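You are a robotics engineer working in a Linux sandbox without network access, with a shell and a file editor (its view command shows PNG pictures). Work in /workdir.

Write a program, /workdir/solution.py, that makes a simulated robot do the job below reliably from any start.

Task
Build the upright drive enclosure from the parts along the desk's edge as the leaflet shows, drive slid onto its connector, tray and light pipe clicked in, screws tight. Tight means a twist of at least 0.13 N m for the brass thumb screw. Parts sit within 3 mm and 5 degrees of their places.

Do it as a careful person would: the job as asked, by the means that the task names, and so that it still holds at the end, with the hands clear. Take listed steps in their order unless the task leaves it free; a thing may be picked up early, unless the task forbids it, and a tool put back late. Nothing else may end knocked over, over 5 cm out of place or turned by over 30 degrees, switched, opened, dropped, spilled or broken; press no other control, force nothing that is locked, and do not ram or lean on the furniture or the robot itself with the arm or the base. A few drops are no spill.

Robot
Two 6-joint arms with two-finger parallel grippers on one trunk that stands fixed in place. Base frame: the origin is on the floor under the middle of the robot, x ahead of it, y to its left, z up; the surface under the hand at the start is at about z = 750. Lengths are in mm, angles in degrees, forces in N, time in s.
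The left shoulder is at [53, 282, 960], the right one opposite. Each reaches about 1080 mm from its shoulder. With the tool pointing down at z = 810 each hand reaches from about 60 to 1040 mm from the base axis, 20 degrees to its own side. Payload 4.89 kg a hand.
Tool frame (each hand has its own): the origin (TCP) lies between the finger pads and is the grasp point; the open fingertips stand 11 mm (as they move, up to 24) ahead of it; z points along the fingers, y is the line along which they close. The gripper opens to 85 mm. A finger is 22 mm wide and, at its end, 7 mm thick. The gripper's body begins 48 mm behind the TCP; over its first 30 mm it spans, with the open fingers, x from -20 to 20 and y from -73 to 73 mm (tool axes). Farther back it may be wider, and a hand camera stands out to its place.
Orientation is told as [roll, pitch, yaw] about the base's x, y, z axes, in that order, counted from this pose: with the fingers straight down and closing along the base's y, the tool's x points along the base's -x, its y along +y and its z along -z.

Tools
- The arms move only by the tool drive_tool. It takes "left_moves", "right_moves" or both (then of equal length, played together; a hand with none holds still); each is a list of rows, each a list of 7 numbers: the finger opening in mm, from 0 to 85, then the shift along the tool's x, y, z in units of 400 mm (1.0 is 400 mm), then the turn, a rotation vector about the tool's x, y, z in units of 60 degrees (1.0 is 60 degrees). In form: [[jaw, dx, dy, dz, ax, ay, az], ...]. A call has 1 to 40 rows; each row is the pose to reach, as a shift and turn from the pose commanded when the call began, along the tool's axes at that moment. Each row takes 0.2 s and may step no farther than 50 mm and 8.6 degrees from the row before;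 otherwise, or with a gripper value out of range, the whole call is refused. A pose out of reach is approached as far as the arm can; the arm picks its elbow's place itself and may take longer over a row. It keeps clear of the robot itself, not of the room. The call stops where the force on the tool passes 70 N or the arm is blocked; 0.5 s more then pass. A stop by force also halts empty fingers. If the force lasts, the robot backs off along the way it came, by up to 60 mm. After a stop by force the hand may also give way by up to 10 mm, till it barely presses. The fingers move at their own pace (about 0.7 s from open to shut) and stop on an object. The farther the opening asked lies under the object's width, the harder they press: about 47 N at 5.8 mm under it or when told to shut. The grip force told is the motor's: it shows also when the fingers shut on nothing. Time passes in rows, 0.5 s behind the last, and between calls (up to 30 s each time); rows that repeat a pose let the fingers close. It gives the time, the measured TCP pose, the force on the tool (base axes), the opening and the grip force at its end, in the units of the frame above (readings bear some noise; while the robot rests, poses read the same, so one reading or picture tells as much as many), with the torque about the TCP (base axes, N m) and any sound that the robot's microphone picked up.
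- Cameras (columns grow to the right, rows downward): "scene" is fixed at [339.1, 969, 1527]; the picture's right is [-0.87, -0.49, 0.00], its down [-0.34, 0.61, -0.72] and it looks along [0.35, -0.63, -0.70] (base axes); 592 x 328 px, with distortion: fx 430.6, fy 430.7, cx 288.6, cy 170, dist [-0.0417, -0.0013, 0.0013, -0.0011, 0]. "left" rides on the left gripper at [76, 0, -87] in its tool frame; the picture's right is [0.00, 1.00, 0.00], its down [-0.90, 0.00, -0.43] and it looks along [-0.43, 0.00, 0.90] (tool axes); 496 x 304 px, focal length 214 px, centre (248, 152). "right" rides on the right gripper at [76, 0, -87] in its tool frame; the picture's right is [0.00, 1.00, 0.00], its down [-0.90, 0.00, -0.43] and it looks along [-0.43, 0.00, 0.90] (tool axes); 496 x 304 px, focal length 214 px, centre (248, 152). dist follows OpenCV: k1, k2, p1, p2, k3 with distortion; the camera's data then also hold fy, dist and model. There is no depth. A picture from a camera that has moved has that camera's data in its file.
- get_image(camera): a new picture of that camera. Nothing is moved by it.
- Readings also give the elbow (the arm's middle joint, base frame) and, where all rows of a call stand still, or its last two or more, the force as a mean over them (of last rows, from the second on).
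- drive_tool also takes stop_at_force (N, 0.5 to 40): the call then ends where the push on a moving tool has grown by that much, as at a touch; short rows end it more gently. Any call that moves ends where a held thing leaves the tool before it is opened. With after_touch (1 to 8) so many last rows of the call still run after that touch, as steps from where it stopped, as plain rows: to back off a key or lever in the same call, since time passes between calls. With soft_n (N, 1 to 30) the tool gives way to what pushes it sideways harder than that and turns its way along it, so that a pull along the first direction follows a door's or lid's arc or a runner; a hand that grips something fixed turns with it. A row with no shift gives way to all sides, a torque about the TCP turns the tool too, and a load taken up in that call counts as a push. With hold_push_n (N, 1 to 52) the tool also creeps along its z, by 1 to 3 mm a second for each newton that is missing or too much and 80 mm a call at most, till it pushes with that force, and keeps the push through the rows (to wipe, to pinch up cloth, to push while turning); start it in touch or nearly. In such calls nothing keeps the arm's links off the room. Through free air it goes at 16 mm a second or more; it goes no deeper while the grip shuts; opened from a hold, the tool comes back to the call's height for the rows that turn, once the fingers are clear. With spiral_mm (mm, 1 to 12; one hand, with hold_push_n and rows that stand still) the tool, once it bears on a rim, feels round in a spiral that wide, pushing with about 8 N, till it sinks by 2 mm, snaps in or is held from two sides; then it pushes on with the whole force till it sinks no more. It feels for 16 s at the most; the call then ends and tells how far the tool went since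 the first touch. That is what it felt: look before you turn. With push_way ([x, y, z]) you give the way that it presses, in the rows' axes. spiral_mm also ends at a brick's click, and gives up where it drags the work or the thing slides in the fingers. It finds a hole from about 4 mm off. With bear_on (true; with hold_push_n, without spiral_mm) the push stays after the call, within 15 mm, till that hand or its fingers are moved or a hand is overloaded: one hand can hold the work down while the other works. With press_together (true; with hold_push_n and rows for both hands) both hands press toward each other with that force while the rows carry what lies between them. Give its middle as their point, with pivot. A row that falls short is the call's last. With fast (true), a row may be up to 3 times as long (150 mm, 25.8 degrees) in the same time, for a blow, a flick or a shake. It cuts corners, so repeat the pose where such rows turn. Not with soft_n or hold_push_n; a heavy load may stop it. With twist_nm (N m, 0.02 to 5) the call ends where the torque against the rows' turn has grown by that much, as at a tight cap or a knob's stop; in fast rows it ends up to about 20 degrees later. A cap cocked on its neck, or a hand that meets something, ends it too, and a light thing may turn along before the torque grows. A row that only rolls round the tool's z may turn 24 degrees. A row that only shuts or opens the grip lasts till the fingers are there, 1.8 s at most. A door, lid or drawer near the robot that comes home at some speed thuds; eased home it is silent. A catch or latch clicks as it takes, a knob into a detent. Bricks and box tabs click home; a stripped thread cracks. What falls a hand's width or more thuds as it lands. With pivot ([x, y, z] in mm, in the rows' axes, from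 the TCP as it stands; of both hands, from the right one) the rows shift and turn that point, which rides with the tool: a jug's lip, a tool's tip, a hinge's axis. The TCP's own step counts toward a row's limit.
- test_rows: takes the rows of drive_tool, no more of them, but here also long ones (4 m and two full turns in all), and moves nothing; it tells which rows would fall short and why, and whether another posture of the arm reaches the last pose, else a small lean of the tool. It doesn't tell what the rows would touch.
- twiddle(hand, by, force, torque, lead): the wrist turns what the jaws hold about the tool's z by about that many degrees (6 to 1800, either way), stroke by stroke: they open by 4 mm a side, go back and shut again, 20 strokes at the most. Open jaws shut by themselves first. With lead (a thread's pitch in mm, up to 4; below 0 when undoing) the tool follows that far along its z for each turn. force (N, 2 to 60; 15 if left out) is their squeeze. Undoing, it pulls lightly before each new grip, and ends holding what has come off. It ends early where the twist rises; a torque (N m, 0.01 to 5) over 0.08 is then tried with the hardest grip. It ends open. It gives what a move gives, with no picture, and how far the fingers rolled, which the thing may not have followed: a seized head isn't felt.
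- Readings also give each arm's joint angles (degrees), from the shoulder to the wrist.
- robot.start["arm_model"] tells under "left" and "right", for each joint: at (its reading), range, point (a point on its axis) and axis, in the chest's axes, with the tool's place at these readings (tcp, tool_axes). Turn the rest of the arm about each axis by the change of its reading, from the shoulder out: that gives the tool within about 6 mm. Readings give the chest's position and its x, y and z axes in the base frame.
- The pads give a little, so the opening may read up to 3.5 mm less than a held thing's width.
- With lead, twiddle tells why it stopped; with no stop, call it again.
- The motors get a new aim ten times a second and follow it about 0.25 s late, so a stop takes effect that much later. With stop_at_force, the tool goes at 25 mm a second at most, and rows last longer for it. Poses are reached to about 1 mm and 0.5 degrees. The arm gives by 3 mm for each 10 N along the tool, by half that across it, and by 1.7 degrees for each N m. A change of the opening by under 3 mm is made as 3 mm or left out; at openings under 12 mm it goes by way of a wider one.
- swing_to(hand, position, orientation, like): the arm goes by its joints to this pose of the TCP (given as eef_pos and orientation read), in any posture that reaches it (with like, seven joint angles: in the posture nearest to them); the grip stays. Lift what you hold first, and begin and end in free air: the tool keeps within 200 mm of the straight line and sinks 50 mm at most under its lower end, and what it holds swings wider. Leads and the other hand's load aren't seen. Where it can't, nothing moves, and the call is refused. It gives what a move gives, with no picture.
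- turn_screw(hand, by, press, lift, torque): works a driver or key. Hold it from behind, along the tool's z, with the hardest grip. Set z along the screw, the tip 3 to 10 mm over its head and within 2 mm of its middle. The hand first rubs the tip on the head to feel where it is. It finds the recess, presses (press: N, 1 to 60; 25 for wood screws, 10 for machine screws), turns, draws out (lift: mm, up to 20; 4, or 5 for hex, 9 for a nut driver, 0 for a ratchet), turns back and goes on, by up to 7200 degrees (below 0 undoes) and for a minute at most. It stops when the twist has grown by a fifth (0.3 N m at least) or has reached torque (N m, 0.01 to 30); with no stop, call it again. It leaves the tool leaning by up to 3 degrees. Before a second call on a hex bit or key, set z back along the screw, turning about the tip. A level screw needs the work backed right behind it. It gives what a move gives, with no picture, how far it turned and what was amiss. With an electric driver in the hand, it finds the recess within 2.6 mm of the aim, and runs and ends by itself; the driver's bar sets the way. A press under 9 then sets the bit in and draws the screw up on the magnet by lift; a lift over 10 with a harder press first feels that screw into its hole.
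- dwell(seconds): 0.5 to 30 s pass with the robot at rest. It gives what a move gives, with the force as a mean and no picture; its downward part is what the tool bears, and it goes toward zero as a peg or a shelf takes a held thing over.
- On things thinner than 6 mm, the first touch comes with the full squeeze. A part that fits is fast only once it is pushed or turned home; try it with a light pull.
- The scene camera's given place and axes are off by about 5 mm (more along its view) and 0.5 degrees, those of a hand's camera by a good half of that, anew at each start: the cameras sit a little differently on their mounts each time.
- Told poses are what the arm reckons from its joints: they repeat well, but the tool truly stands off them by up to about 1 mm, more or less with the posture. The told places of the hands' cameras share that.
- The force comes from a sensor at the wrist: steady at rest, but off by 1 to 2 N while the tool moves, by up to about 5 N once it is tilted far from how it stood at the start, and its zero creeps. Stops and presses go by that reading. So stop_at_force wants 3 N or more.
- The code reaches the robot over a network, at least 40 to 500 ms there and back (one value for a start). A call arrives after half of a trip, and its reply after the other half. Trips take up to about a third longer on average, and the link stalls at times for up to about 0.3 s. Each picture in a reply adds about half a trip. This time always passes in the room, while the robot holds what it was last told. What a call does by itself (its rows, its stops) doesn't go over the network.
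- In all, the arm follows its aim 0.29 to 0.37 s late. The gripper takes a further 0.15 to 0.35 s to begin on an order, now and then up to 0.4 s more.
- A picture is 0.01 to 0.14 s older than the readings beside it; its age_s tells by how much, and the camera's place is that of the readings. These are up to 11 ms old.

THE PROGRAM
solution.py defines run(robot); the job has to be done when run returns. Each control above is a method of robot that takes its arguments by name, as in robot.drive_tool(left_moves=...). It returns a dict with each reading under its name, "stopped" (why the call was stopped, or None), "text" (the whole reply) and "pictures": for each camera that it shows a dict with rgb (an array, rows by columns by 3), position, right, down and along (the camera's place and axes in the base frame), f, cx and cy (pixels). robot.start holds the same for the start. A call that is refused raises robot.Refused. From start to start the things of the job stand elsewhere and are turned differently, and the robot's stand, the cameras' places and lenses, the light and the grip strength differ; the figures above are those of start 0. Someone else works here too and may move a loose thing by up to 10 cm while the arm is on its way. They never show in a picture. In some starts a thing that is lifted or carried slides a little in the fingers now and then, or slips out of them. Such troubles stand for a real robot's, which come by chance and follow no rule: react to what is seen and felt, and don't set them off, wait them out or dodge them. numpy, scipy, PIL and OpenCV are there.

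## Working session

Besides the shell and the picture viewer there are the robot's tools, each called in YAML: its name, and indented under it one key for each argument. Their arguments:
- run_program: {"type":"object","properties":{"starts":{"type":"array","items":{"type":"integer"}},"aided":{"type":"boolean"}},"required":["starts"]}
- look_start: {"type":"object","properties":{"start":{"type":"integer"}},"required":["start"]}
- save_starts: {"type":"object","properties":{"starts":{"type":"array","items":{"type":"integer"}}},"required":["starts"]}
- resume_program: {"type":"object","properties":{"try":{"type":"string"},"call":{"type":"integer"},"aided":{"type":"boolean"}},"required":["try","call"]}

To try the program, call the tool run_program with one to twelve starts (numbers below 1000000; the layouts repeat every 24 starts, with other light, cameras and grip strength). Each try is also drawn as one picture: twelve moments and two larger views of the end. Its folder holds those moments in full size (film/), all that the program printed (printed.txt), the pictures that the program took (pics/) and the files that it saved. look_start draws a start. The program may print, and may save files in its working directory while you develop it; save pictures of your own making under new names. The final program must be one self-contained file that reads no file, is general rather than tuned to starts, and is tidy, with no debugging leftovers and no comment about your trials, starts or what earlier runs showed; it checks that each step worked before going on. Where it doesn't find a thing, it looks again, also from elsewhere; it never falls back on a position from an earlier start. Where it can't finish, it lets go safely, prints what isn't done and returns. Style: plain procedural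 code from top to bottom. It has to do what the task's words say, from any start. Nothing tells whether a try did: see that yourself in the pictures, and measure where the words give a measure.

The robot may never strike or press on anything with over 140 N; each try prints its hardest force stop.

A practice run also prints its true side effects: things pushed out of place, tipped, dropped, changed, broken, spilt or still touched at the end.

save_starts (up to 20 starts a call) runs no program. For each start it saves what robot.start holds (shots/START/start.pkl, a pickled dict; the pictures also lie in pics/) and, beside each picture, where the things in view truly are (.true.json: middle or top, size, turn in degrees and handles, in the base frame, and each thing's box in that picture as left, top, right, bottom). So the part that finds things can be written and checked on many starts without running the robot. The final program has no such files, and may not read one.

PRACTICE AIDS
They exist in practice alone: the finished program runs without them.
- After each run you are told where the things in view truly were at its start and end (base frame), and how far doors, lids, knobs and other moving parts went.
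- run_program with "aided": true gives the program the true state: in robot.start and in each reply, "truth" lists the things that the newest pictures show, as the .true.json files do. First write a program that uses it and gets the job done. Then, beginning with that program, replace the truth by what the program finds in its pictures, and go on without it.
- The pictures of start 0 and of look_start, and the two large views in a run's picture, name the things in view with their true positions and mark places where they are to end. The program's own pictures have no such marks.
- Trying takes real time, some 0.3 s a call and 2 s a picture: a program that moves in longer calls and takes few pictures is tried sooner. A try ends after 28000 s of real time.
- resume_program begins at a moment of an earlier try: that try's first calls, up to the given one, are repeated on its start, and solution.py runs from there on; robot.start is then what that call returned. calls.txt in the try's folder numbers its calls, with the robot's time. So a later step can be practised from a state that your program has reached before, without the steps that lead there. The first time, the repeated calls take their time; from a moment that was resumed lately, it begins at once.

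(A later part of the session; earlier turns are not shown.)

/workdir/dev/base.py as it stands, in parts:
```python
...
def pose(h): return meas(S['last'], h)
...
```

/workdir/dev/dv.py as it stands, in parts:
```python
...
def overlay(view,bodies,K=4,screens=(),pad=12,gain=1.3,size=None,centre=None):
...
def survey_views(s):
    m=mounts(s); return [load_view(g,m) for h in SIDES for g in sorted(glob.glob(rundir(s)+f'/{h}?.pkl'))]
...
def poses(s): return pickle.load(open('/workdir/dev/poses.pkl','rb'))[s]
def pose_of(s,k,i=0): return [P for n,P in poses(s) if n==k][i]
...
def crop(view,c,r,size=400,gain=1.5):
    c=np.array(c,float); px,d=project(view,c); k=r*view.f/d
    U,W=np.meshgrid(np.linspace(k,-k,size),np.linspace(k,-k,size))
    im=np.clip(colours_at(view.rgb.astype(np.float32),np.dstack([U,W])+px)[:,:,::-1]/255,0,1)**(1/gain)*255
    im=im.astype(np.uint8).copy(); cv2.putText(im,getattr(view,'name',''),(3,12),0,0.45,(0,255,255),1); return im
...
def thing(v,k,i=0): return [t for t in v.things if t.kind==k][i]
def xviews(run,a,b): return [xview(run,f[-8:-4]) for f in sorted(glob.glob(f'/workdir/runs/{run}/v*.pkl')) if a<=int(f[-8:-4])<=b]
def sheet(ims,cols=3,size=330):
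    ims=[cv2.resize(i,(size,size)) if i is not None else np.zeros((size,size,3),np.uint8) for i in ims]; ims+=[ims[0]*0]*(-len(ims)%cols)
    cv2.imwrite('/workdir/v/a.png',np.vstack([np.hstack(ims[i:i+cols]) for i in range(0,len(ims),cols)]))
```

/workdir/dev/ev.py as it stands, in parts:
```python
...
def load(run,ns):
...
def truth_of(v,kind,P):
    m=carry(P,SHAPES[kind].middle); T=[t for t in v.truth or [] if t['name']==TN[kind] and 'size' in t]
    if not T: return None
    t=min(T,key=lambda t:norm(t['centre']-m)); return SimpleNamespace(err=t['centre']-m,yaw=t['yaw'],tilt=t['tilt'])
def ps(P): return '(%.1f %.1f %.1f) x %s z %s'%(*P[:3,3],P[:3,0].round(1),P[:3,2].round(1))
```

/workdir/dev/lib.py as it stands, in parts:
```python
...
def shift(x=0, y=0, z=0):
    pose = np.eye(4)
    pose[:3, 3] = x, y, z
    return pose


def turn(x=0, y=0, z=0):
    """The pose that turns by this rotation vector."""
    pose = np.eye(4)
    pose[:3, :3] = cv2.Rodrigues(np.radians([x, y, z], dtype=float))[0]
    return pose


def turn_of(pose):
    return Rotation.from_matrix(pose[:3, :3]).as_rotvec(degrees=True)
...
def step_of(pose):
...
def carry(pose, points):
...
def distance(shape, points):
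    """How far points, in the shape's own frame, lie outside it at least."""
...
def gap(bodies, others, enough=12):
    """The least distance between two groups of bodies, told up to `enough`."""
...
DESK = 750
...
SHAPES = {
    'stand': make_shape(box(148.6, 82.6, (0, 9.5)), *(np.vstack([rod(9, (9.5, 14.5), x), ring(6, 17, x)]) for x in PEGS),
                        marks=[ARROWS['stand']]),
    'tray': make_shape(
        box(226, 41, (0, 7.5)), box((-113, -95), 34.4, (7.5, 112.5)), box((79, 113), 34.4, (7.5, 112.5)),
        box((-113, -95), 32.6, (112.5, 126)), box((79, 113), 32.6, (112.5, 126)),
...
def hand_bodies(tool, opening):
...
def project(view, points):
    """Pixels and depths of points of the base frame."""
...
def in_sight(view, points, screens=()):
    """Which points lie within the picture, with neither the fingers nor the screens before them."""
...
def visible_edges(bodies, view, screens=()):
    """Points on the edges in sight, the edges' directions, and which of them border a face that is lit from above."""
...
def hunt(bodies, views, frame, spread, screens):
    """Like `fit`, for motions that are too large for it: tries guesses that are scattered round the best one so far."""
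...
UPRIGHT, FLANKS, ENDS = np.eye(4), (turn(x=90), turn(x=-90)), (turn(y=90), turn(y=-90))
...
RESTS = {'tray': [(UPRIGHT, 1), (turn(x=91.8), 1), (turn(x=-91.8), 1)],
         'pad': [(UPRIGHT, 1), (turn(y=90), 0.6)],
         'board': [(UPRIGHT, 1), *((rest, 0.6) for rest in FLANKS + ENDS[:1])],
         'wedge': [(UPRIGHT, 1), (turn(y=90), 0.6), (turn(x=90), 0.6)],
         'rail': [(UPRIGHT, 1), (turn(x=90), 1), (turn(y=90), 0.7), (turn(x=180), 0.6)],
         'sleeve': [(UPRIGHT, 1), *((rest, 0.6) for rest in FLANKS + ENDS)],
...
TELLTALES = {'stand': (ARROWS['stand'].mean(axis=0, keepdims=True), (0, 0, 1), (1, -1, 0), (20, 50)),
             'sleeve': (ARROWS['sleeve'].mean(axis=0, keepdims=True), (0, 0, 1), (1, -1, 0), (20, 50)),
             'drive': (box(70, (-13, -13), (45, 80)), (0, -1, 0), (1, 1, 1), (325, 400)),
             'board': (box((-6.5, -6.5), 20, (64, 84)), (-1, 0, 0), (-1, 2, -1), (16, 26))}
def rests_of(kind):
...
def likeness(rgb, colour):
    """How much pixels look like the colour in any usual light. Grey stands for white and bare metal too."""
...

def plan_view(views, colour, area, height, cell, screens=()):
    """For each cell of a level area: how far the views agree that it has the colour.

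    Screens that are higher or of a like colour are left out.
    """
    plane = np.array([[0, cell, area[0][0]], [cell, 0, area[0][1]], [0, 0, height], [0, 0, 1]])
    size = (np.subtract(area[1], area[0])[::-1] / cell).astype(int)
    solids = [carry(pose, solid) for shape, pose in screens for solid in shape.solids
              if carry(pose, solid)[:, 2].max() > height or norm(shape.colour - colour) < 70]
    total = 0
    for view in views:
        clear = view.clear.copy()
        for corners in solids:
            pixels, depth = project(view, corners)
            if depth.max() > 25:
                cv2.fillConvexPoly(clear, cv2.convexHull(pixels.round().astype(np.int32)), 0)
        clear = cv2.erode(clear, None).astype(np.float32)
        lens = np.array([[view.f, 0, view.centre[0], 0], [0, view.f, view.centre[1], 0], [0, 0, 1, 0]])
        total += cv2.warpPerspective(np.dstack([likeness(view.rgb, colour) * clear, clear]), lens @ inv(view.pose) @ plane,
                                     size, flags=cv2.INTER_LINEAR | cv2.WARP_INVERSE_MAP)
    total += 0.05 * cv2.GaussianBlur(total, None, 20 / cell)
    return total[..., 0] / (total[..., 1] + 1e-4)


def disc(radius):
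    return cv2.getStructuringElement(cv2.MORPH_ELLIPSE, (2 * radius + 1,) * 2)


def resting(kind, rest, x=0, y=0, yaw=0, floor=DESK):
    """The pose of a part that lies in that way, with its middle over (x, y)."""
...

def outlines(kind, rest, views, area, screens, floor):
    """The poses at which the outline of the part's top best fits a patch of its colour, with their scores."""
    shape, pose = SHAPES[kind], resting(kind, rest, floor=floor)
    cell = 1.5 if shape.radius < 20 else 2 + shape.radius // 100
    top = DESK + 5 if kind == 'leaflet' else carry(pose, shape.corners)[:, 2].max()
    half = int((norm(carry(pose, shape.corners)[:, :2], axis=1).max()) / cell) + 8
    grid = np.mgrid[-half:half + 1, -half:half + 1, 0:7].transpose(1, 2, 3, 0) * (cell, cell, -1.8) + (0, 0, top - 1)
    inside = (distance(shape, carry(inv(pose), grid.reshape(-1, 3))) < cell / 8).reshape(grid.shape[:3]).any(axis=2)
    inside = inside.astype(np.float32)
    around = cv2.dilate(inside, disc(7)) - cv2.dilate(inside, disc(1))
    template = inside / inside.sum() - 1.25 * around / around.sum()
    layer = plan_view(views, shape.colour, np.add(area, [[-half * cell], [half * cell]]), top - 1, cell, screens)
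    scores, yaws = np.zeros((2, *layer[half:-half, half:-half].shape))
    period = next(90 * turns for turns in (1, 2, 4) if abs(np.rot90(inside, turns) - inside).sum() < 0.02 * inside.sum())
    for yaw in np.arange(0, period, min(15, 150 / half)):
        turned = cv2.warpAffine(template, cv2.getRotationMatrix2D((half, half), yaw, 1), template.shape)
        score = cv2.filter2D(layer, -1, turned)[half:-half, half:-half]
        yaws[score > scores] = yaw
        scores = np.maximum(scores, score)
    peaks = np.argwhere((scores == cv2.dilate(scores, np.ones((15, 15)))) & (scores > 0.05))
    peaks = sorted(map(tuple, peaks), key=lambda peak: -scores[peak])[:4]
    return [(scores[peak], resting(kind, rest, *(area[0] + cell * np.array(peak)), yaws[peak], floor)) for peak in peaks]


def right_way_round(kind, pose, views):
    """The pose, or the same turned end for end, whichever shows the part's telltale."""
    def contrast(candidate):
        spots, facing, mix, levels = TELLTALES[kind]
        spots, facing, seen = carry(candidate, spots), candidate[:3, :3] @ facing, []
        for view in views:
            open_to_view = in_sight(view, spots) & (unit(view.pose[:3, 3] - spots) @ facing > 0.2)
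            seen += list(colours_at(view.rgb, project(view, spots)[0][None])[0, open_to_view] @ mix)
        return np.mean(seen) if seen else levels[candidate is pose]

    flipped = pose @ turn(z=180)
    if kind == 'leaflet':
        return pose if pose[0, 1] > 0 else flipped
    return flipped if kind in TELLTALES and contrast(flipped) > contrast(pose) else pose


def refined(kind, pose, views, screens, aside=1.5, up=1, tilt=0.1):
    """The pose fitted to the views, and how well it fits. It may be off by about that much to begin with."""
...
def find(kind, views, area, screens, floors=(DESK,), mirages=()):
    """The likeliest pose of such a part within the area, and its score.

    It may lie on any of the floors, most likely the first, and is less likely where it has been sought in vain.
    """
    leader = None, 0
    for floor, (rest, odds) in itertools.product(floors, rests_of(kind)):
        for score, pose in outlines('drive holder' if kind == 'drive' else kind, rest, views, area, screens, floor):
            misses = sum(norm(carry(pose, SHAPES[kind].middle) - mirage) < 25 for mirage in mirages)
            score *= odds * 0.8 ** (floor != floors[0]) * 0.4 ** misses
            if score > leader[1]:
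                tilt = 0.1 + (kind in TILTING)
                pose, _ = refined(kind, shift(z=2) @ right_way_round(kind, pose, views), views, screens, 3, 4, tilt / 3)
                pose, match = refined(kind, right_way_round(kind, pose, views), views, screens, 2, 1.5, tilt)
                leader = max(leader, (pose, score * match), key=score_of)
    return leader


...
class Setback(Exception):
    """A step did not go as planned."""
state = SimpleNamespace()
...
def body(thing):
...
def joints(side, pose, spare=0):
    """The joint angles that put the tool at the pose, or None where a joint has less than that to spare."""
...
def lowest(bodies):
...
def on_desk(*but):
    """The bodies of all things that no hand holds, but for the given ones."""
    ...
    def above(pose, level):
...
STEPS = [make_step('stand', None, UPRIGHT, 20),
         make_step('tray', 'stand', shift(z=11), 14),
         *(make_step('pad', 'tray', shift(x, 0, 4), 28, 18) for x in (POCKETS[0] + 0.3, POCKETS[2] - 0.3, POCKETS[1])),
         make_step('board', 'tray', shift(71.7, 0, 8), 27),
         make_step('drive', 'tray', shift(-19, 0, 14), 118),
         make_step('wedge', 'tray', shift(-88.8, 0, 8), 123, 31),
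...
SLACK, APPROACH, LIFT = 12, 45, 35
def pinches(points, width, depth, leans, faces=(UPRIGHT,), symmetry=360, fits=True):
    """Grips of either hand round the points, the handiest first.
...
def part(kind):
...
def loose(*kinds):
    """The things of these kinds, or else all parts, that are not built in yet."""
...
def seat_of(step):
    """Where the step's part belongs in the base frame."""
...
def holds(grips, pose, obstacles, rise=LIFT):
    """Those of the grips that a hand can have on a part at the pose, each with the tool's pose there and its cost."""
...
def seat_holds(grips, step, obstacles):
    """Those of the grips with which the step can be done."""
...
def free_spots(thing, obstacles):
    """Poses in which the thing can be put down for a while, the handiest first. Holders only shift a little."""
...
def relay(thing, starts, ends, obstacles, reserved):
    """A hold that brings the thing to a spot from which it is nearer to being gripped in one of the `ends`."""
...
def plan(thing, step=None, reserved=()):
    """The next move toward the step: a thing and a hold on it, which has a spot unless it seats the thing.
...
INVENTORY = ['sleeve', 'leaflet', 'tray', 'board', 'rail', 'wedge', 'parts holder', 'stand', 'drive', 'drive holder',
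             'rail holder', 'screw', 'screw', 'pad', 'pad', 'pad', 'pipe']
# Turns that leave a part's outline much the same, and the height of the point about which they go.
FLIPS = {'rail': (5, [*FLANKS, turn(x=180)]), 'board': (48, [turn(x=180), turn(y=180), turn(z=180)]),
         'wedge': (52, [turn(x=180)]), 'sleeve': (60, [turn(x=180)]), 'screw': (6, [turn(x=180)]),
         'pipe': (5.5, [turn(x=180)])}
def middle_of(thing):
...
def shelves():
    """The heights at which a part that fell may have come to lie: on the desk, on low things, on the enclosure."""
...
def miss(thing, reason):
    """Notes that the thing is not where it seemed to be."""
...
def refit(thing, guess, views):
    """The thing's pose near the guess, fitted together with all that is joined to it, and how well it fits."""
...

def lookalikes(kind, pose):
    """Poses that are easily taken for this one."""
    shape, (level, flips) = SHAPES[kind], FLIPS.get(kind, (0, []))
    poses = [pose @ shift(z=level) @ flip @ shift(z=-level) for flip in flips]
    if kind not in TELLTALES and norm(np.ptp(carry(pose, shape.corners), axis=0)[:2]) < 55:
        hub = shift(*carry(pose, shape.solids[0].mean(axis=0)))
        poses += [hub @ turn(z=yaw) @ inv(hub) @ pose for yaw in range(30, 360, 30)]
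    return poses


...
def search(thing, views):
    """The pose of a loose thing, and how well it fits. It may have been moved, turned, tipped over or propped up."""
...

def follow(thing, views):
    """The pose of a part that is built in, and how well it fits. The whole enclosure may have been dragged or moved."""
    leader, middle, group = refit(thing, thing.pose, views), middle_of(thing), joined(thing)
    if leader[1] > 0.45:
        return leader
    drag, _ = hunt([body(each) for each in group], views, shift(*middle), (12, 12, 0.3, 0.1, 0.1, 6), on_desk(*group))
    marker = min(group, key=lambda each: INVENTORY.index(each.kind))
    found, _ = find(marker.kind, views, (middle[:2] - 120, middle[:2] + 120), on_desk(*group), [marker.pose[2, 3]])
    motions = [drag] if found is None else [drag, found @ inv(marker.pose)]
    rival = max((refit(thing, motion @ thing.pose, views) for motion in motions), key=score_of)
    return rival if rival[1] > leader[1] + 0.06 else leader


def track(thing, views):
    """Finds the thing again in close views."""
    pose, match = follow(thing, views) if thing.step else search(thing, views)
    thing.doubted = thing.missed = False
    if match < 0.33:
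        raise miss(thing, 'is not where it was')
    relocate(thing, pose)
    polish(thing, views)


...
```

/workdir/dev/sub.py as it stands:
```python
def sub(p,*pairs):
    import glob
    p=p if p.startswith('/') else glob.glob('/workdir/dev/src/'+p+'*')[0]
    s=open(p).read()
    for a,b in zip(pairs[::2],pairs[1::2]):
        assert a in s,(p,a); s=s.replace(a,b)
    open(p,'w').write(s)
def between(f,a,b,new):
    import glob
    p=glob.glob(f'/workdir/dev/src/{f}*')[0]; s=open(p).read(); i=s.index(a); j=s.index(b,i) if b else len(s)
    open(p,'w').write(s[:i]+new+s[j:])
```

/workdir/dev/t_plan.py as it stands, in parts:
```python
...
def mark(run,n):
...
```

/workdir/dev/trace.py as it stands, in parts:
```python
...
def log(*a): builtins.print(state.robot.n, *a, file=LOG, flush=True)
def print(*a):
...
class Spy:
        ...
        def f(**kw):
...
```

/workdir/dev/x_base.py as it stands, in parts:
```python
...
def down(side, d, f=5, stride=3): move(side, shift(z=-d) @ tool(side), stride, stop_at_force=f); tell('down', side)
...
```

```bash
cd /workdir && cat > /tmp/t.py <<'EOF'
from ev import *
ims=[]
V=xviews('039_start23',392,436); c=np.array([959,-199,758.])
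V=[v for v in V if in_sight(v,c[None])[0]]; V.sort(key=lambda v:norm(v.pose[:3,3]-c))
ims+=[crop(v,c,90,gain=1.2) for v in V[:4]+V[4:8:2]]
V=load('039_start2',[n for n in range(158,167) if os.path.exists('runs/039_start2/v%04d.pkl'%n)][-2:]); t=part('rail'); P,m=search(t,V); print(ps(P),m)
ims+=[overlay(v,[(SHAPES['rail'],P)],size=(400,400),pad=20) for v in V]
sheet(ims,4,300)
EOF
dev/py /tmp/t.py
```

```text
(799.9 -354.8 751.0) x [-0.9  0.3  0. ] z [0.3 0.9 0. ] 0.6390614776558112
```

View /workdir/v/a.png

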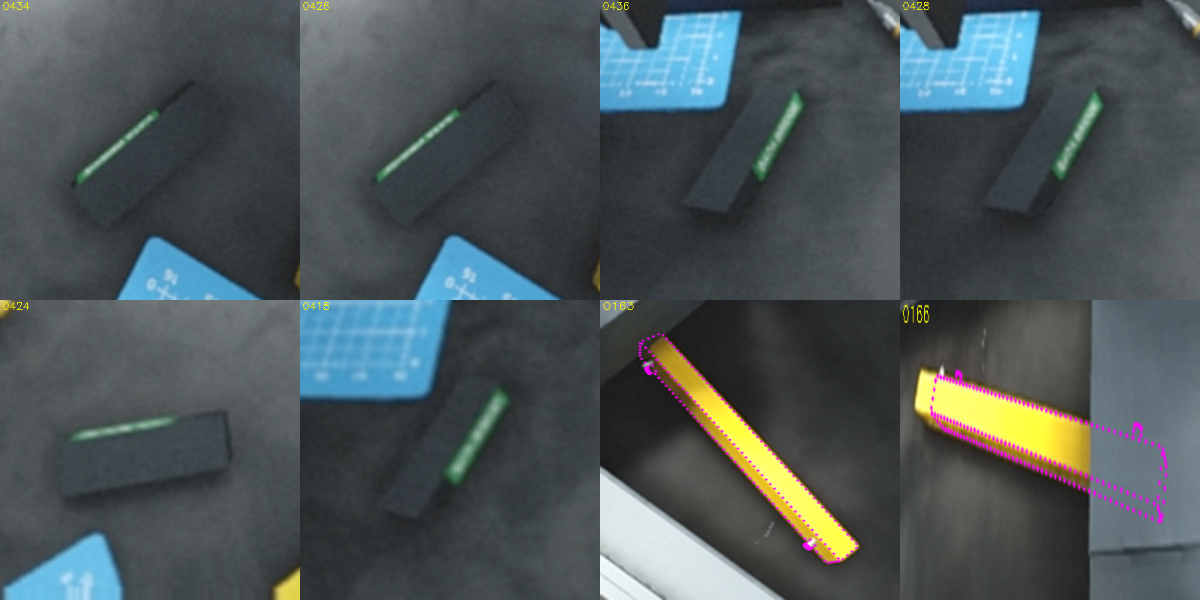

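```bash
cd /workdir && cat > /tmp/e8.py <<'EOF'
from sub import sub, between
between('40','def plan_view(','def disc(','''def grain(image):
    """For each pixel: how clearly an edge runs through it, as a vector at twice the edge's angle."""
    rises = cv2.Sobel(image, -1, 1, 0) + 1j * cv2.Sobel(image, -1, 0, 1)
    doubled = (np.atleast_3d(rises) ** 2).sum(axis=2)
    return np.dstack([doubled.real, doubled.imag]) / (abs(doubled)[..., None] + 0.2)


def plan_view(views, colour, area, height, cell, screens=()):
    """For each cell of a level area: how far the views agree that it has the colour, or else on the grain there.

    Screens that are higher or of a like colour are left out.
    """
    plane = np.array([[0, cell, area[0][0]], [cell, 0, area[0][1]], [0, 0, height], [0, 0, 1]])
    size = (np.subtract(area[1], area[0])[::-1] / cell).astype(int)
    solids = [carry(pose, solid) for shape, pose in screens for solid in shape.solids
              if colour is None or carry(pose, solid)[:, 2].max() > height or norm(shape.colour - colour) < 70]
    total = 0
    for view in views:
        clear = view.clear.copy()
        for corners in solids:
            pixels, depth = project(view, corners)
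            if depth.max() > 25:
                cv2.fillConvexPoly(clear, cv2.convexHull(pixels.round().astype(np.int32)), 0)
        clear = cv2.erode(clear, None).astype(np.float32)
        lens = np.array([[view.f, 0, view.centre[0], 0], [0, view.f, view.centre[1], 0], [0, 0, 1, 0]])
        warp = functools.partial(cv2.warpPerspective, M=lens @ inv(view.pose) @ plane, dsize=size,
                                 flags=cv2.INTER_LINEAR | cv2.WARP_INVERSE_MAP)
        if colour is None:
            clear = cv2.erode(warp(clear), disc(2))[..., None]
            total += np.dstack([grain(warp(np.log(np.float32(view.rgb) + 15))) * clear, clear])
        else:
            total += warp(np.dstack([likeness(view.rgb, colour) * clear, clear]))
    total += 0.05 * cv2.GaussianBlur(total, None, 20 / cell)
    return total[..., :-1] / (total[..., -1:] + 1e-4)


''')
between('40','def outlines(','def right_way_round(','''def outlines(kind, rest, views, area, screens, floor):
    """The poses at which the outline of the part's top fits best, with their scores.

    A dark top is sought by its edges, any other as a patch of its colour.
    """
    shape, pose = SHAPES[kind], resting(kind, rest, floor=floor)
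    dark = kind == 'drive' or kind == 'board' and rest is not UPRIGHT
    cell = 1.5 if shape.radius < 20 else 2 + shape.radius // 100
    top = DESK + 5 if kind == 'leaflet' else carry(pose, shape.solids[0] if dark else shape.corners)[:, 2].max()
    half = int((norm(carry(pose, shape.corners)[:, :2], axis=1).max()) / cell) + 8
    grid = np.mgrid[-half:half + 1, -half:half + 1, 0:7].transpose(1, 2, 3, 0) * (cell, cell, -1.8) + (0, 0, top - 1)
    inside = (distance(shape, carry(inv(pose), grid.reshape(-1, 3))) < cell / 8).reshape(grid.shape[:3]).any(axis=2)
    inside = inside.astype(np.float32)
    around = cv2.dilate(inside, disc(7)) - cv2.dilate(inside, disc(1))
    template = cv2.blur(inside, (2, 2)) if dark else inside / inside.sum() - 1.25 * around / around.sum()
    layer = plan_view(views, None if dark else shape.colour, np.add(area, [[-half * cell], [half * cell]]), top - 1, cell,
                      screens)
    scores, yaws = np.zeros((2, *layer[half:-half, half:-half, 0].shape))
    period = next(90 * turns for turns in (1, 2, 4) if abs(np.rot90(inside, turns) - inside).sum() < 0.02 * inside.sum())
    for yaw in np.arange(0, period, min(15, 150 / half)):
        turned = cv2.warpAffine(template, cv2.getRotationMatrix2D((half, half), yaw, 1), template.shape)
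        kernels = cv2.split(grain(turned) / norm(grain(turned), axis=2).sum()) if dark else [turned]
        score = sum(cv2.filter2D(image, -1, kernel) for image, kernel in zip(cv2.split(layer), kernels))[half:-half, half:-half]
        yaws[score > scores] = yaw
        scores = np.maximum(scores, score)
    peaks = np.argwhere((scores == cv2.dilate(scores, np.ones((15, 15)))) & (scores > 0.05))
    peaks = sorted(map(tuple, peaks), key=lambda peak: -scores[peak])[:4]
    return [(scores[peak], resting(kind, rest, *(area[0] + cell * np.array(peak)), yaws[peak], floor)) for peak in peaks]


''')
sub('40',"cv2.blur(inside, (2, 2)) if dark","inside if dark","for rest in FLANKS + ENDS[:1])],","for rest in (FLANKS[0], ENDS[0], turn(x=16) @ ENDS[1]))],")
EOF
dev/py /tmp/e8.py; cat > /tmp/t.py <<'EOF'
from ev import *
for s in 0,1,4,11,13,19,22:
    V=survey_views(s); Q=pose_of(s,'drive'); S=[(SHAPES[k],P) for k,P in poses(s) if k in INVENTORY[:8]]
    print(s,[(round(sc,2),round(norm((P-Q)[:2,3]))) for sc,P in outlines('drive',UPRIGHT,V,((570,-680),(1010,480)),S,754)])
c=np.array([959,-199,758.])
for a,b in (392,424),(425,428),(386,390):
    V=xviews('039_start23',a,b); load('039_start23',[int(V[-1].name)]); t=part('board')
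    for rest,_ in RESTS['board'][1:]:
        o=outlines('board',rest,V,((670,-680),(1010,480)) if len(V)>3 else ((780,-320),(1020,-80)),on_desk(t),750)
        print(len(V),[(round(sc,2),round(norm(carry(P,SHAPES['board'].middle)-c)),round(float(refined('board',P,V,on_desk(t),2,1,.5)[1]),2)) for sc,P in o])
EOF
dev/py /tmp/t.py | sed 's/np.float64//g'
```

```text
0 [((0.62), 2), ((0.39), 433), ((0.39), 452), ((0.38), 576)]
1 [((0.59), 1), ((0.38), 37), ((0.38), 28), ((0.37), 665)]
4 [((0.55), 3), ((0.34), 104), ((0.33), 173), ((0.33), 54)]
11 [((0.62), 4), ((0.39), 23), ((0.37), 715), ((0.37), 766)]
13 [((0.62), 3), ((0.36), 304), ((0.36), 23), ((0.36), 27)]
19 [((0.62), 2), ((0.4), 21), ((0.35), 280), ((0.35), 215)]
22 [((0.68), 1), ((0.42), 27), ((0.38), 23), ((0.36), 258)]
15 [((0.55), 672, 0.38), ((0.39), 663, 0.32), ((0.34), 207, 0.18), ((0.33), 135, 0.23)]
15 [((0.42), 404, 0.11), ((0.42), 4, 0.14), ((0.42), 90, 0.49), ((0.41), 104, 0.49)]
15 [((0.4), 651, 0.48), ((0.39), 667, 0.28), ((0.37), 7, 0.27), ((0.34), 97, 0.22)]
2 [((0.37), 117, 0.22), ((0.34), 29, 0.19), ((0.33), 11, 0.1), ((0.33), 94, 0.21)]
2 [((0.41), 4, 0.2), ((0.29), 87, 0.32), ((0.29), 178, 0.12), ((0.29), 125, 0.11)]
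2 [((0.42), 3, 0.3), ((0.3), 105, 0.23), ((0.28), 74, 0.07), ((0.28), 177, 0.39)]
3 [((0.41), 117, 0.24), ((0.38), 173, 0.36), ((0.37), 170, 0.33), ((0.34), 117, 0.24)]
3 [((0.46), 4, 0.16), ((0.38), 119, 0.14), ((0.36), 178, 0.18), ((0.35), 118, 0.04)]
3 [((0.46), 1, 0.5), ((0.34), 180, 0.27), ((0.34), 113, 0.15), ((0.31), 85, 0.22)]
```

```bash
cd /workdir && cat > /tmp/e9.py <<'EOF'
from sub import sub, between
between('40','def outlines(','def right_way_round(','''def is_dark(kind, pose):
    return kind == 'drive' or kind == 'board' and abs(pose[2, 2]) < 0.5


def outlines(kind, rest, views, area, screens, floor):
    """The poses at which the outline of the part's top fits best, with their scores.

    A top is sought as a patch of its colour; a dark one by its edges, with only a trace of that colour.
    """
    shape, pose, dark = SHAPES[kind], resting(kind, rest, floor=floor), is_dark(kind, rest)
    cell = 1.5 if shape.radius < 20 else 2 + shape.radius // 100
    top = DESK + 5 if kind == 'leaflet' else carry(pose, shape.solids[0] if dark else shape.corners)[:, 2].max()
    half = int((norm(carry(pose, shape.corners)[:, :2], axis=1).max()) / cell) + 8
    grid = np.mgrid[-half:half + 1, -half:half + 1, 0:7].transpose(1, 2, 3, 0) * (cell, cell, -1.8) + (0, 0, top - 1)
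    inside = (distance(shape, carry(inv(pose), grid.reshape(-1, 3))) < cell / 8).reshape(grid.shape[:3]).any(axis=2)
    inside = inside.astype(np.float32)
    around, padded = cv2.dilate(inside, disc(7)) - cv2.dilate(inside, disc(1)), cv2.dilate(inside, disc(3))
    template = np.dstack([padded / padded.sum() if dark else inside / inside.sum() - 1.25 * around / around.sum(), inside])
    layers = [layer for colour in [shape.colour] + [None] * int(dark) for layer in cv2.split(
        plan_view(views, colour, np.add(area, [[-half * cell], [half * cell]]), top - 1, cell, screens))]
    scores, yaws = np.zeros((2, *layers[0][half:-half, half:-half].shape))
    period = next(90 * turns for turns in (1, 2, 4) if abs(np.rot90(inside, turns) - inside).sum() < 0.02 * inside.sum())
    for yaw in np.arange(0, period, min(15, 150 / half)):
        patch, outline = cv2.split(cv2.warpAffine(template, cv2.getRotationMatrix2D((half, half), yaw, 1), inside.shape))
        kernels = [patch, *cv2.split(grain(outline) / norm(grain(outline), axis=2).sum())]
        score, *edges = (cv2.filter2D(layer, -1, kernel)[half:-half, half:-half] for layer, kernel in zip(layers, kernels))
        if dark:
            score = (score / 0.06).clip(0, 1) * sum(edges)
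        yaws[score > scores] = yaw
        scores = np.maximum(scores, score)
    peaks = np.argwhere((scores == cv2.dilate(scores, np.ones((15, 15)))) & (scores > 0.05))
    peaks = sorted(map(tuple, peaks), key=lambda peak: -scores[peak])[:4]
    return [(scores[peak], resting(kind, rest, *(area[0] + cell * np.array(peak)), yaws[peak] + flip, floor))
            for peak in peaks for flip in (0, 180)[:1 + dark]]


''')
sub('40',"outlines('drive holder' if kind == 'drive' else kind, rest,","outlines(kind, rest,",
"""         'wedge': [(UPRIGHT""","""         'drive': [(UPRIGHT, 1), *((rest, 0.6) for rest in FLANKS)],
         'wedge': [(UPRIGHT""")
between('70','def lookalikes(','def follow(','''def lookalikes(kind, pose, views):
    """Poses that are easily taken for this one: turned over, turned round, or shifted along a line of sight."""
    shape, (level, flips) = SHAPES[kind], FLIPS.get(kind, (0, []))
    poses = [pose @ shift(z=level) @ flip @ shift(z=-level) for flip in flips]
    hub, sunk = carry(pose, shape.solids[0].mean(axis=0)), DESK - lowest([(shape, pose)])
    small = kind not in TELLTALES and norm(np.ptp(carry(pose, shape.corners), axis=0)[:2]) < 55
    poses += [shift(*hub) @ turn(z=yaw) @ shift(*-hub) @ pose for yaw in (range(30, 360, 30) if small else [180])]
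    if 1.5 < abs(sunk) < 10:
        poses += [shift(*ray * sunk / ray[2]) @ pose for ray in (hub - view.pose[:3, 3] for view in views)]
    return poses


def likeliest(thing, fits, views):
    """The fit with most to speak for it: edges that are borne out, a usual way to lie, and being near the last pose."""
    def evidence(result):
        pose, match = result
        bodies = [(SHAPES[thing.kind], pose)]
        edges = sum(len(visible_edges(bodies, view)[0]) for view in views) / len(SHAPES[thing.kind].points)
        usual = max((odds for rest, odds in rests_of(thing.kind) if abs(rest[2, 2] - pose[2, 2]) < 0.4), default=0)
        sunk = max(0, DESK - 1.5 - lowest(bodies))
        return (match - chance) * edges + 0.12 * usual - 0.05 * sunk - norm((pose - thing.pose)[:3, 3]) / 4000

    chance = min(0.38, 0.7 * max(map(score_of, fits)))
    return max(fits, key=evidence)


def search(thing, views):
    """The pose of a loose thing, and how well it fits. It may have been moved, turned, tipped over or propped up."""
    kind, shape, middle, screens = thing.kind, SHAPES[thing.kind], middle_of(thing)[:2], on_desk(thing)
    fits = [refit(thing, thing.pose, views)]
    found, _ = find(kind, views, (middle - 120, middle + 120), screens, [DESK] if fits[0][1] > 0.5 else shelves())
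    if found is not None and (rival := refit(thing, found, views))[1] > fits[0][1] + (0.06 if fits[0][1] > 0.33 else -0.1):
        fits = [rival]
    if fits[0][1] < 0.5:
        for guess in [thing.pose] + [found] * (found is not None):
            motion, match = hunt([(shape, guess)], views, shift(*carry(guess, shape.middle)), (4, 4, 4, 7, 7, 5), screens)
            fits += [(motion @ guess, match)] * int(match > max(0.4, fits[0][1] + 0.12))
    pose, match = likeliest(thing, fits, views)
    pose, match = likeliest(thing, [(pose, match), *(refit(thing, guess, views) for guess in lookalikes(kind, pose, views))], views)
    if kind in TELLTALES and norm(turn_of(inv(thing.pose) @ pose @ turn(z=180))) < 20:
        pose = pose @ turn(z=180)
    return right_way_round(kind, pose, views), match


''')
sub('70','''    if match < 0.33:
''','''    if match < (0.22 if is_dark(thing.kind, pose) else 0.33) or lowest([(SHAPES[thing.kind], pose)]) < DESK - 4:
''',"[turn(x=180), turn(y=180), turn(z=180)]","[turn(x=180), turn(y=180)]")
EOF
dev/py /tmp/e9.py; cat > /tmp/t.py <<'EOF'
from ev import *
for a,b in (392,424),(425,428),(386,390),(433,436):
    V=xviews('039_start23',a,b); load('039_start23',[int(V[-1].name)]); t=part('board'); t0=time.time()
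    P,m=find('board',V,((670,-680),(1010,480)),on_desk(t),shelves()) if len(V)>3 else search(t,V[-2:])
    print(len(V),ps(P),'%.2f'%m,carry(P,SHAPES['board'].middle)-(959,-199,758),'%.0fs'%(time.time()-t0))
V=load('039_start2',[163,166]); t=part('rail'); P,m=search(t,V); print(ps(P),m,truth_of(V[0],'rail',P))
EOF
dev/py /tmp/t.py
```

```text
15 (915.0 -181.4 760.4) x [0.1 0.2 1. ] z [ 0.9 -0.4 -0. ] 0.09 [ 0.37 -0.67 -1.28] 36s
2 (1003.9 -215.9 760.4) x [-0.1 -0.3  1. ] z [-0.9  0.4 -0. ] 0.30 [ 0.4   1.03 -1.42] 17s
3 (915.1 -182.0 760.7) x [0.1 0.2 1. ] z [ 0.9 -0.4 -0. ] 0.52 [ 0.59 -1.04 -1.25] 8s
2 (997.2 -213.0 759.3) x [-0.1 -0.3  1. ] z [-0.9  0.3  0. ] 0.26 [-6.4   3.72 -2.21] 17s
(799.8 -354.7 751.1) x [-0.9  0.3  0. ] z [0.3 0.9 0. ] 0.6412041308440137 namespace(err=array([-1.81, -1.09,  4.92]), yaw=-20.0, tilt=90)
```

```bash
cd /workdir && cat > /tmp/e10.py <<'EOF'
from sub import sub, between
sub('50','def route(','''def sagging(poses, clear):
    """The way, lowered along its course for as long as that leaves it clear with some height to spare."""
    heights = []
    for pose in poses:
        drop = next(drop for drop in itertools.count(0, 15) if not clear(shift(z=-drop - 30) @ pose))
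        heights.append(pose[2, 3] - drop)
    way = poses[:1]
    for index, pose in enumerate(poses[1:-1]):
        pose = shift(z=min(0, max(heights[index:index + 3]) - pose[2, 3])) @ pose
        if norm(step_of(inv(way[-1]) @ pose)) > 15:
            way.append(pose)
    return way + poses[-1:]


def route(''','''            return up, across + down[::-1]
''','''            if not load:
                return up, across + down[::-1]
            return [], sagging(up + across + down[::-1], lambda pose: (
                above(pose, 25) < pose[2, 3] and joints(side, pose) is not None and clear([pose], before, 11)))
''')
sub('40','''            misses = sum(norm(carry(pose, SHAPES[kind].middle) - mirage) < 25 for mirage in mirages)
            score *= odds * 0.8 ** (floor != floors[0]) * 0.4 ** misses
''','''            score *= odds * 0.8 ** (floor != floors[0]) * 0.4 ** misses_at(kind, pose, mirages)
''','def find(','''def misses_at(kind, pose, mirages):
    return sum(norm(carry(pose, SHAPES[kind].middle) - mirage) < 25 for mirage in mirages)


def find(''')
sub('70','''    state.things = [thing for thing in state.things if thing.step or thing.doubted or (
        not thing.missed and refined(thing.kind, thing.pose, views, on_desk(thing))[1] > 0.35)]
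''','''    state.things = [thing for thing in state.things if thing.step
                    or thing.doubted and misses_at(thing.kind, thing.pose, state.mirages[thing.kind]) < 2
                    or not thing.missed and refined(thing.kind, thing.pose, views, on_desk(thing))[1] > 0.35]
''')
sub('60','''    raise Setback(f'there is no way to handle the {thing.kind}')''','''    thing.doubted = True
    raise miss(thing, 'offers no hold')''',
'''    + pinches([(0, 0, -5)], 19.3, 8.3, [-45], ENDS[:1], symmetry=30, fits=False),''','''    + pinches([(0, 0, -5)], 19.3, 8.3, [-45], ENDS[:1], symmetry=30, fits=False)
    + pinches([(0, 0, 0.5)], 23, 6, [0], LENGTHWISE, symmetry=30, fits=False),''',
'''    + pinches([(0, 0, -12.3)], 6, 5.2, [-45], ENDS[:1], symmetry=30, fits=False),''','''    + pinches([(0, 0, -12.3)], 6, 5.2, [-45], ENDS[:1], symmetry=30, fits=False)
    + pinches([(0, 0, -2)], 26, 4.5, [0], LENGTHWISE, symmetry=30, fits=False),''',
'''GRIPS = {
''','''LENGTHWISE = [turn(y=90) @ turn(z=90)]
GRIPS = {
''')
EOF
dev/py /tmp/e10.py; cat > dev/t_rest.py <<'EOF'
"""can the planner get a fallen part home? t_rest.py RUN kind..."""
from t_plan import *
rng=np.random.default_rng(1)
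for run in sys.argv[1].split(','):
  for k in sys.argv[2:]:
    n=sorted(int(f.split('_')[-2]) for f in glob.glob(f'runs/{run}/mark_*_{k}.pkl'))[0]; out=[]; t0=time.time()
    for rest,_ in rests_of(k):
      out.append('| %s'%turn_of(rest).round().astype(int).tolist())
      for trial in range(3):
        mark(run,n); state.spare=6; t=loose(k)[0]; step=STEPS[state.finished]; a=t.pose[:2,3]; b=seat_of(step)[:2,3]
        for _ in range(300):
            t.pose=resting(k,rest,*(a+rng.uniform(0,.7)*(b-a)+rng.normal(0,50,2)),rng.uniform(0,360))
            if gap([body(t)],on_desk(t))>1 and state.front+25<middle_of(t)[0]<980: break
        moves=[]; where=middle_of(t)[:2].round().astype(int).tolist()
        try:
            for _ in range(8):
                u,h=plan(t,step); moves.append(u.kind[0] if u is not t else '.')
                if h.spot is None: break
                u.pose=h.at@inv(h.pose)
            else: moves.append('LOOP')
        except Setback: moves.append(f'FAIL{where}')
        out.append(''.join(moves))
    print(run[4:],k,*out,'%.0fs'%(time.time()-t0),flush=True)
EOF
cat > /tmp/t.py <<'EOF'
from t_plan import *
mark('039_start24',600); state.spare=6; t=loose('screw')[0]
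for _ in range(5):
    u,h=plan(t,STEPS[state.finished]); print(u.kind,h.width,h.spot is not None and ps(h.spot))
    if h.spot is None: break
    u.pose=h.at@inv(h.pose)
EOF
dev/py /tmp/t.py; (timeout 500 dev/py dev/t_rest.py 039_start15 pad board wedge rail sleeve screw pipe drive > /tmp/o0 2>&1 & timeout 500 dev/py dev/t_rest.py 039_start27 pad board wedge rail sleeve screw pipe drive > /tmp/o1 2>&1; wait); cat /tmp/o0 /tmp/o1 | sed 's/, /,/g'
```

```text
start15 pad | [0,0,0] FAIL[746,-102] FAIL[710,-117] bwp. | [0,90,0] FAIL[708,-202] FAIL[709,-218] FAIL[709,-182] 159s
start15 board | [0,0,0] . . . | [90,0,0] .. ... .. | [0,90,0] ... ... ... | [13,-89,-13] .. ... FAIL[826,-278] 27s
start15 wedge | [0,0,0] . . . | [0,90,0] FAIL[703,-163] .. . | [90,0,0] .. FAIL[801,-340] FAIL[791,-102] 5s
start15 rail | [0,0,0] . FAIL[748,130] FAIL[744,202] | [90,0,0] ... FAIL[700,136] .. | [0,90,0] .. . . | [180,0,0] .. .. .. 44s
start15 sleeve | [0,0,0] . . . | [90,0,0] FAIL[726,111] FAIL[957,284] FAIL[957,64] | [-90,0,0] FAIL[835,150] FAIL[965,44] FAIL[750,127] | [0,90,0] .. .. . | [0,-90,0] . . .. 14s
start27 pad | [0,0,0] . . .. | [0,90,0] FAIL[746,-331] FAIL[906,-66] FAIL[705,-164] 77s
start27 board | [0,0,0] . . . | [90,0,0] .. w.. .. | [0,90,0] FAIL[833,-127] .. .. | [13,-89,-13] wFAIL[820,-198] .. FAIL[826,-128] 16s
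start27 wedge | [0,0,0] . . . | [0,90,0] FAIL[856,-139] FAIL[891,-31] s.. | [90,0,0] .. .. .. 11s
start27 rail | [0,0,0] . . . | [90,0,0] .. .. .. | [0,90,0] . . .. | [180,0,0] FAIL[795,121] .. FAIL[786,57] 17s
start27 sleeve | [0,0,0] .. .. .. | [90,0,0] FAIL[894,300] FAIL[909,301] FAIL[919,258] | [-90,0,0] FAIL[943,150] FAIL[903,282] FAIL[956,241] | [0,90,0] ... . FAIL[871,227] | [0,-90,0] .. ... ... 22s
start27 screw | [0,0,0] FAIL[856,-50] . .. | [0,90,0] ... .. FAIL[770,-3] | [0,180,0] FAIL[760,32] FAIL[720,11] FAIL[924,176] 250sTraceback (most recent call last):
  File "/tmp/t.py", line 4, in <module>
    u,h=plan(t,STEPS[state.finished]); print(u.kind,h.width,h.spot is not None and ps(h.spot))
        ~~~~^^^^^^^^^^^^^^^^^^^^^^^^^
  File "/workdir/dev/lib.py", line 1111, in plan
    return plan(neighbours[count - 1], None, sum(hands, [*reserved, (shape, hold.at @ inv(hold.pose))]))
  File "/workdir/dev/lib.py", line 1113, in plan
    raise miss(thing, 'offers no hold')
lib.Setback: the parts holder offers no hold
```

```bash
cd /workdir && cat > /tmp/t.py <<'EOF'
from t_plan import *
for k,rest in ('sleeve',FLANKS[0]),('pad',turn(y=90)),('screw',turn(y=180)):
    n=sorted(int(f.split('_')[-2]) for f in glob.glob(f'runs/039_start27/mark_*_{k}.pkl'))[0]; mark('039_start27',n); state.spare=6; t=loose(k)[0]
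    t.pose=resting(k,rest,800,-400,0); H=list(holds(GRIPS[k],t.pose,[])); print(k,len(GRIPS[k]),'starts',[(h.width,h.at[:3,2].round(1).tolist()) for h in H][:4])
    for r,_ in rests_of(k): print('  ',turn_of(r),[len(list(holds(H,resting(k,r,800,-400,y),[]))) for y in (0,90,180,270)])
    sp=free_spots(t,on_desk(t)); print('  spots',len(sp),[sum(np.allclose(s.pose[2,:3],r[2,:3]) for s in sp) for r,_ in rests_of(k)])
    h=relay(t,H,list(seat_holds(GRIPS[k],STEPS[state.finished],on_desk(t))),on_desk(t),[]); print('  relay',h and h.spot[2])
EOF
dev/py /tmp/t.py
```

```text
sleeve 148 starts []
   [0. 0. 0.] [0, 0, 0, 0]
   [90.  0.  0.] [0, 0, 0, 0]
   [-90.  -0.  -0.] [0, 0, 0, 0]
   [ 0. 90.  0.] [0, 0, 0, 0]
   [ -0. -90.  -0.] [0, 0, 0, 0]
  spots 562 [122, 76, 76, 144, 144]
  relay None
pad 52 starts []
   [0. 0. 0.] [0, 0, 0, 0]
   [ 0. 90.  0.] [0, 0, 0, 0]
  spots 180 [36, 144]
  relay None
screw 32 starts [(19.3, [-0.0, 0.7, -0.7])]
   [0. 0. 0.] [0, 0, 0, 0]
   [ 0. 90.  0.] [0, 0, 0, 0]
   [  0. 180.   0.] [1, 1, 1, 1]
  spots 168 [12, 144, 12]
  relay None
```

```bash
cd /workdir && cat > /tmp/t.py <<'EOF'
from t_plan import *
def show(k,G):
    seen=set()
    for g in G:
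        if g.side=='right': continue
        o=[]
        for r,_ in rests_of(k):
            A=[resting(k,r)@turn(z=y)@g.pose for y in range(0,360,g.symmetry)]; at=min(A,key=lambda a:a[2,2]); J,P=hand_bodies(at,g.width+SLACK)
            o.append('%.1f/%.1f/%.0f'%(lowest([J])-DESK,lowest(hand_bodies(at,g.width)[:1])-DESK,lowest([P])-DESK) if at[2,2]<.1 else '-')
        print(' ',k,g.width,g.pose[:3,2].round(1),'self %.1f'%gap(hand_bodies(g.pose,g.width+SLACK),[(SHAPES[k],UPRIGHT)]),*o)
if __name__=='__main__':
  show('sleeve',pinches([(111.7, 0, 119)], 2, 15.7, [-55], FLANKS[:1], symmetry=180, fits=False))
  show('pad',pinches([(6, 0, 6)], 24, 4.5, [-45], symmetry=90, fits=False))
  show('screw',pinches([(0, 0, -5)], 19.3, 8.3, [-45], ENDS[:1], symmetry=30, fits=False)+pinches([(0, 0, 7)], 19.3, 8, (0, 35, 55), ENDS[:1], symmetry=30))
  show('pipe',pinches([(0, 0, -12.3)], 6, 5.2, [-45], ENDS[:1], symmetry=30, fits=False)+pinches([(0, 0, 9.5)], 13, 5.3, (35, 45, 55), ENDS[:1], symmetry=30))
EOF
cp /tmp/t.py dev/t_grip.py; dev/py /tmp/t.py
```

```text
  sleeve 2 [-0.8  0.6 -0. ] self 1.7 55.0/55.9/73 4.5/4.6/31 4.5/4.5/31 206.2/206.4/239 206.2/206.4/239
  sleeve 2 [-0.8  0.6 -0. ] self 1.7 55.0/55.9/73 4.5/4.6/-8 4.5/4.5/-8 206.2/206.4/270 206.2/206.4/270
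  pad 24 [-0.7  0.  -0.7] self 6.0 2.2/1.5/47 3.1/2.4/13
  pad 24 [-0.7  0.  -0.7] self 6.0 2.2/1.5/12 3.1/2.4/48
  screw 19.3 [-0.7  0.   0.7] self 5.8 - 2.0/1.4/47 1.9/1.4/12
  screw 19.3 [-0.7  0.   0.7] self 5.8 - 2.0/1.4/12 1.9/1.4/47
  screw 19.3 [-1.  0. -0.] self 5.7 -14.0/-14.0/-36 2.5/1.7/101 -27.0/-27.0/-105
  screw 19.3 [-1.  0. -0.] self 5.7 -14.0/-14.0/-92 2.5/1.7/101 -27.0/-27.0/-49
  screw 19.3 [-0.8  0.  -0.6] self 5.7 3.3/2.9/29 2.3/1.7/35 -
  screw 19.3 [-0.8  0.  -0.6] self 5.7 3.3/2.9/-9 2.3/1.7/65 -
  screw 19.3 [-0.6  0.  -0.8] self 5.7 3.1/2.5/66 2.2/1.7/-11 -
  screw 19.3 [-0.6  0.  -0.8] self 5.7 3.1/2.5/35 2.2/1.7/28 -
  pipe 6 [-0.7  0.   0.7] self 3.2 1.3/1.3/47 7.8/7.7/18
  pipe 6 [-0.7  0.   0.7] self 3.2 1.3/1.3/12 7.8/7.7/53
  pipe 13 [-0.8  0.  -0.6] self 5.9 1.5/1.2/34 -
  pipe 13 [-0.8  0.  -0.6] self 5.9 1.5/1.2/65 -
  pipe 13 [-0.7  0.  -0.7] self 6.0 1.5/1.2/12 -
  pipe 13 [-0.7  0.  -0.7] self 6.0 1.5/1.2/47 -
  pipe 13 [-0.6  0.  -0.8] self 6.0 1.4/1.2/-11 -
  pipe 13 [-0.6  0.  -0.8] self 6.0 1.4/1.2/28 -
```

```bash
cd /workdir && cat > /tmp/e11.py <<'EOF'
from sub import sub, between
sub('60','pinches([(6, 0, 6)], 24, 4.5, [-45]','pinches([(6, 0, 6)], 24, 4.5, (-35, -55)',
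'pinches([(0, 0, -5)], 19.3, 8.3, [-45], ENDS[:1], symmetry=30, fits=False)','pinches([(0, 0, 3)], 19.3, 7.3, (35, 55), [turn(y=180)], symmetry=30, fits=False)')
EOF
cat > /tmp/t.py <<'EOF'
from t_grip import *
show('pad',pinches([(6, 0, 6)], 24, 4.5, [-35], symmetry=90)+pinches([(5, 0, 6)], 24, 4.5, [-55], symmetry=90))
show('screw',pinches([(0, 0, -4)], 19.3, 8.3, [-35], ENDS[:1], symmetry=30)+pinches([(0, 0, -8)], 19.3, 8.3, [-55], ENDS[:1], symmetry=30))
show('pipe',pinches([(0, 0, -11)], 6, 5.2, [-35], ENDS[:1], symmetry=30)+pinches([(0, 0, -12.3)], 6, 5.2, [-55], ENDS[:1], symmetry=30))
mark('039_start27',33); state.spare=6; G=[g for g in GRIPS['sleeve'] if g.width==2]; print(len(G))
for x,y in (800,-400),(850,200),(750,100): print([len(list(holds(G,resting('sleeve',FLANKS[0],x,y,a),[]))) for a in range(0,180,15)],[len(list(holds(G,resting('sleeve',ENDS[0],x,y,a),[]))) for a in range(0,360,30)])
EOF
dev/py /tmp/t.py
```

```text
  pad 24 [-0.6  0.  -0.8] self 6.0 2.3/1.5/65 2.2/1.6/-11
  pad 24 [-0.6  0.  -0.8] self 6.0 2.3/1.5/34 2.2/1.6/28
  pad 24 [-0.8  0.  -0.6] self 6.0 2.1/1.5/28 3.6/2.7/36
  pad 24 [-0.8  0.  -0.6] self 6.0 2.1/1.5/-11 3.6/2.7/66
  screw 19.3 [-0.8  0.   0.6] self 5.8 - 2.0/1.4/65 1.4/1.0/-11
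  screw 19.3 [-0.8  0.   0.6] self 5.8 - 2.0/1.4/34 1.4/1.0/27
  screw 19.3 [-0.6  0.   0.8] self 5.7 - 1.9/1.4/28 4.9/4.4/37
  screw 19.3 [-0.6  0.   0.8] self 5.7 - 1.9/1.4/-11 4.9/4.4/68
  pipe 6 [-0.8  0.   0.6] self 2.7 1.3/1.3/65 5.9/5.9/-6
  pipe 6 [-0.8  0.   0.6] self 2.7 1.3/1.3/34 5.9/5.9/32
  pipe 6 [-0.6  0.   0.8] self 3.7 1.3/1.3/28 8.8/8.8/42
  pipe 6 [-0.6  0.   0.8] self 3.7 1.3/1.3/-11 8.8/8.8/72
8
[0, 0, 1, 1, 1, 1, 2, 1, 1, 1, 0, 0] [4, 2, 2, 1, 2, 4, 4, 4, 2, 1, 2, 2]
[0, 0, 0, 1, 1, 1, 2, 1, 1, 1, 0, 0] [2, 2, 2, 1, 3, 6, 6, 2, 2, 3, 3, 2]
[0, 0, 1, 1, 1, 2, 2, 2, 1, 0, 1, 1] [4, 2, 4, 3, 5, 6, 6, 6, 3, 4, 3, 6]
```

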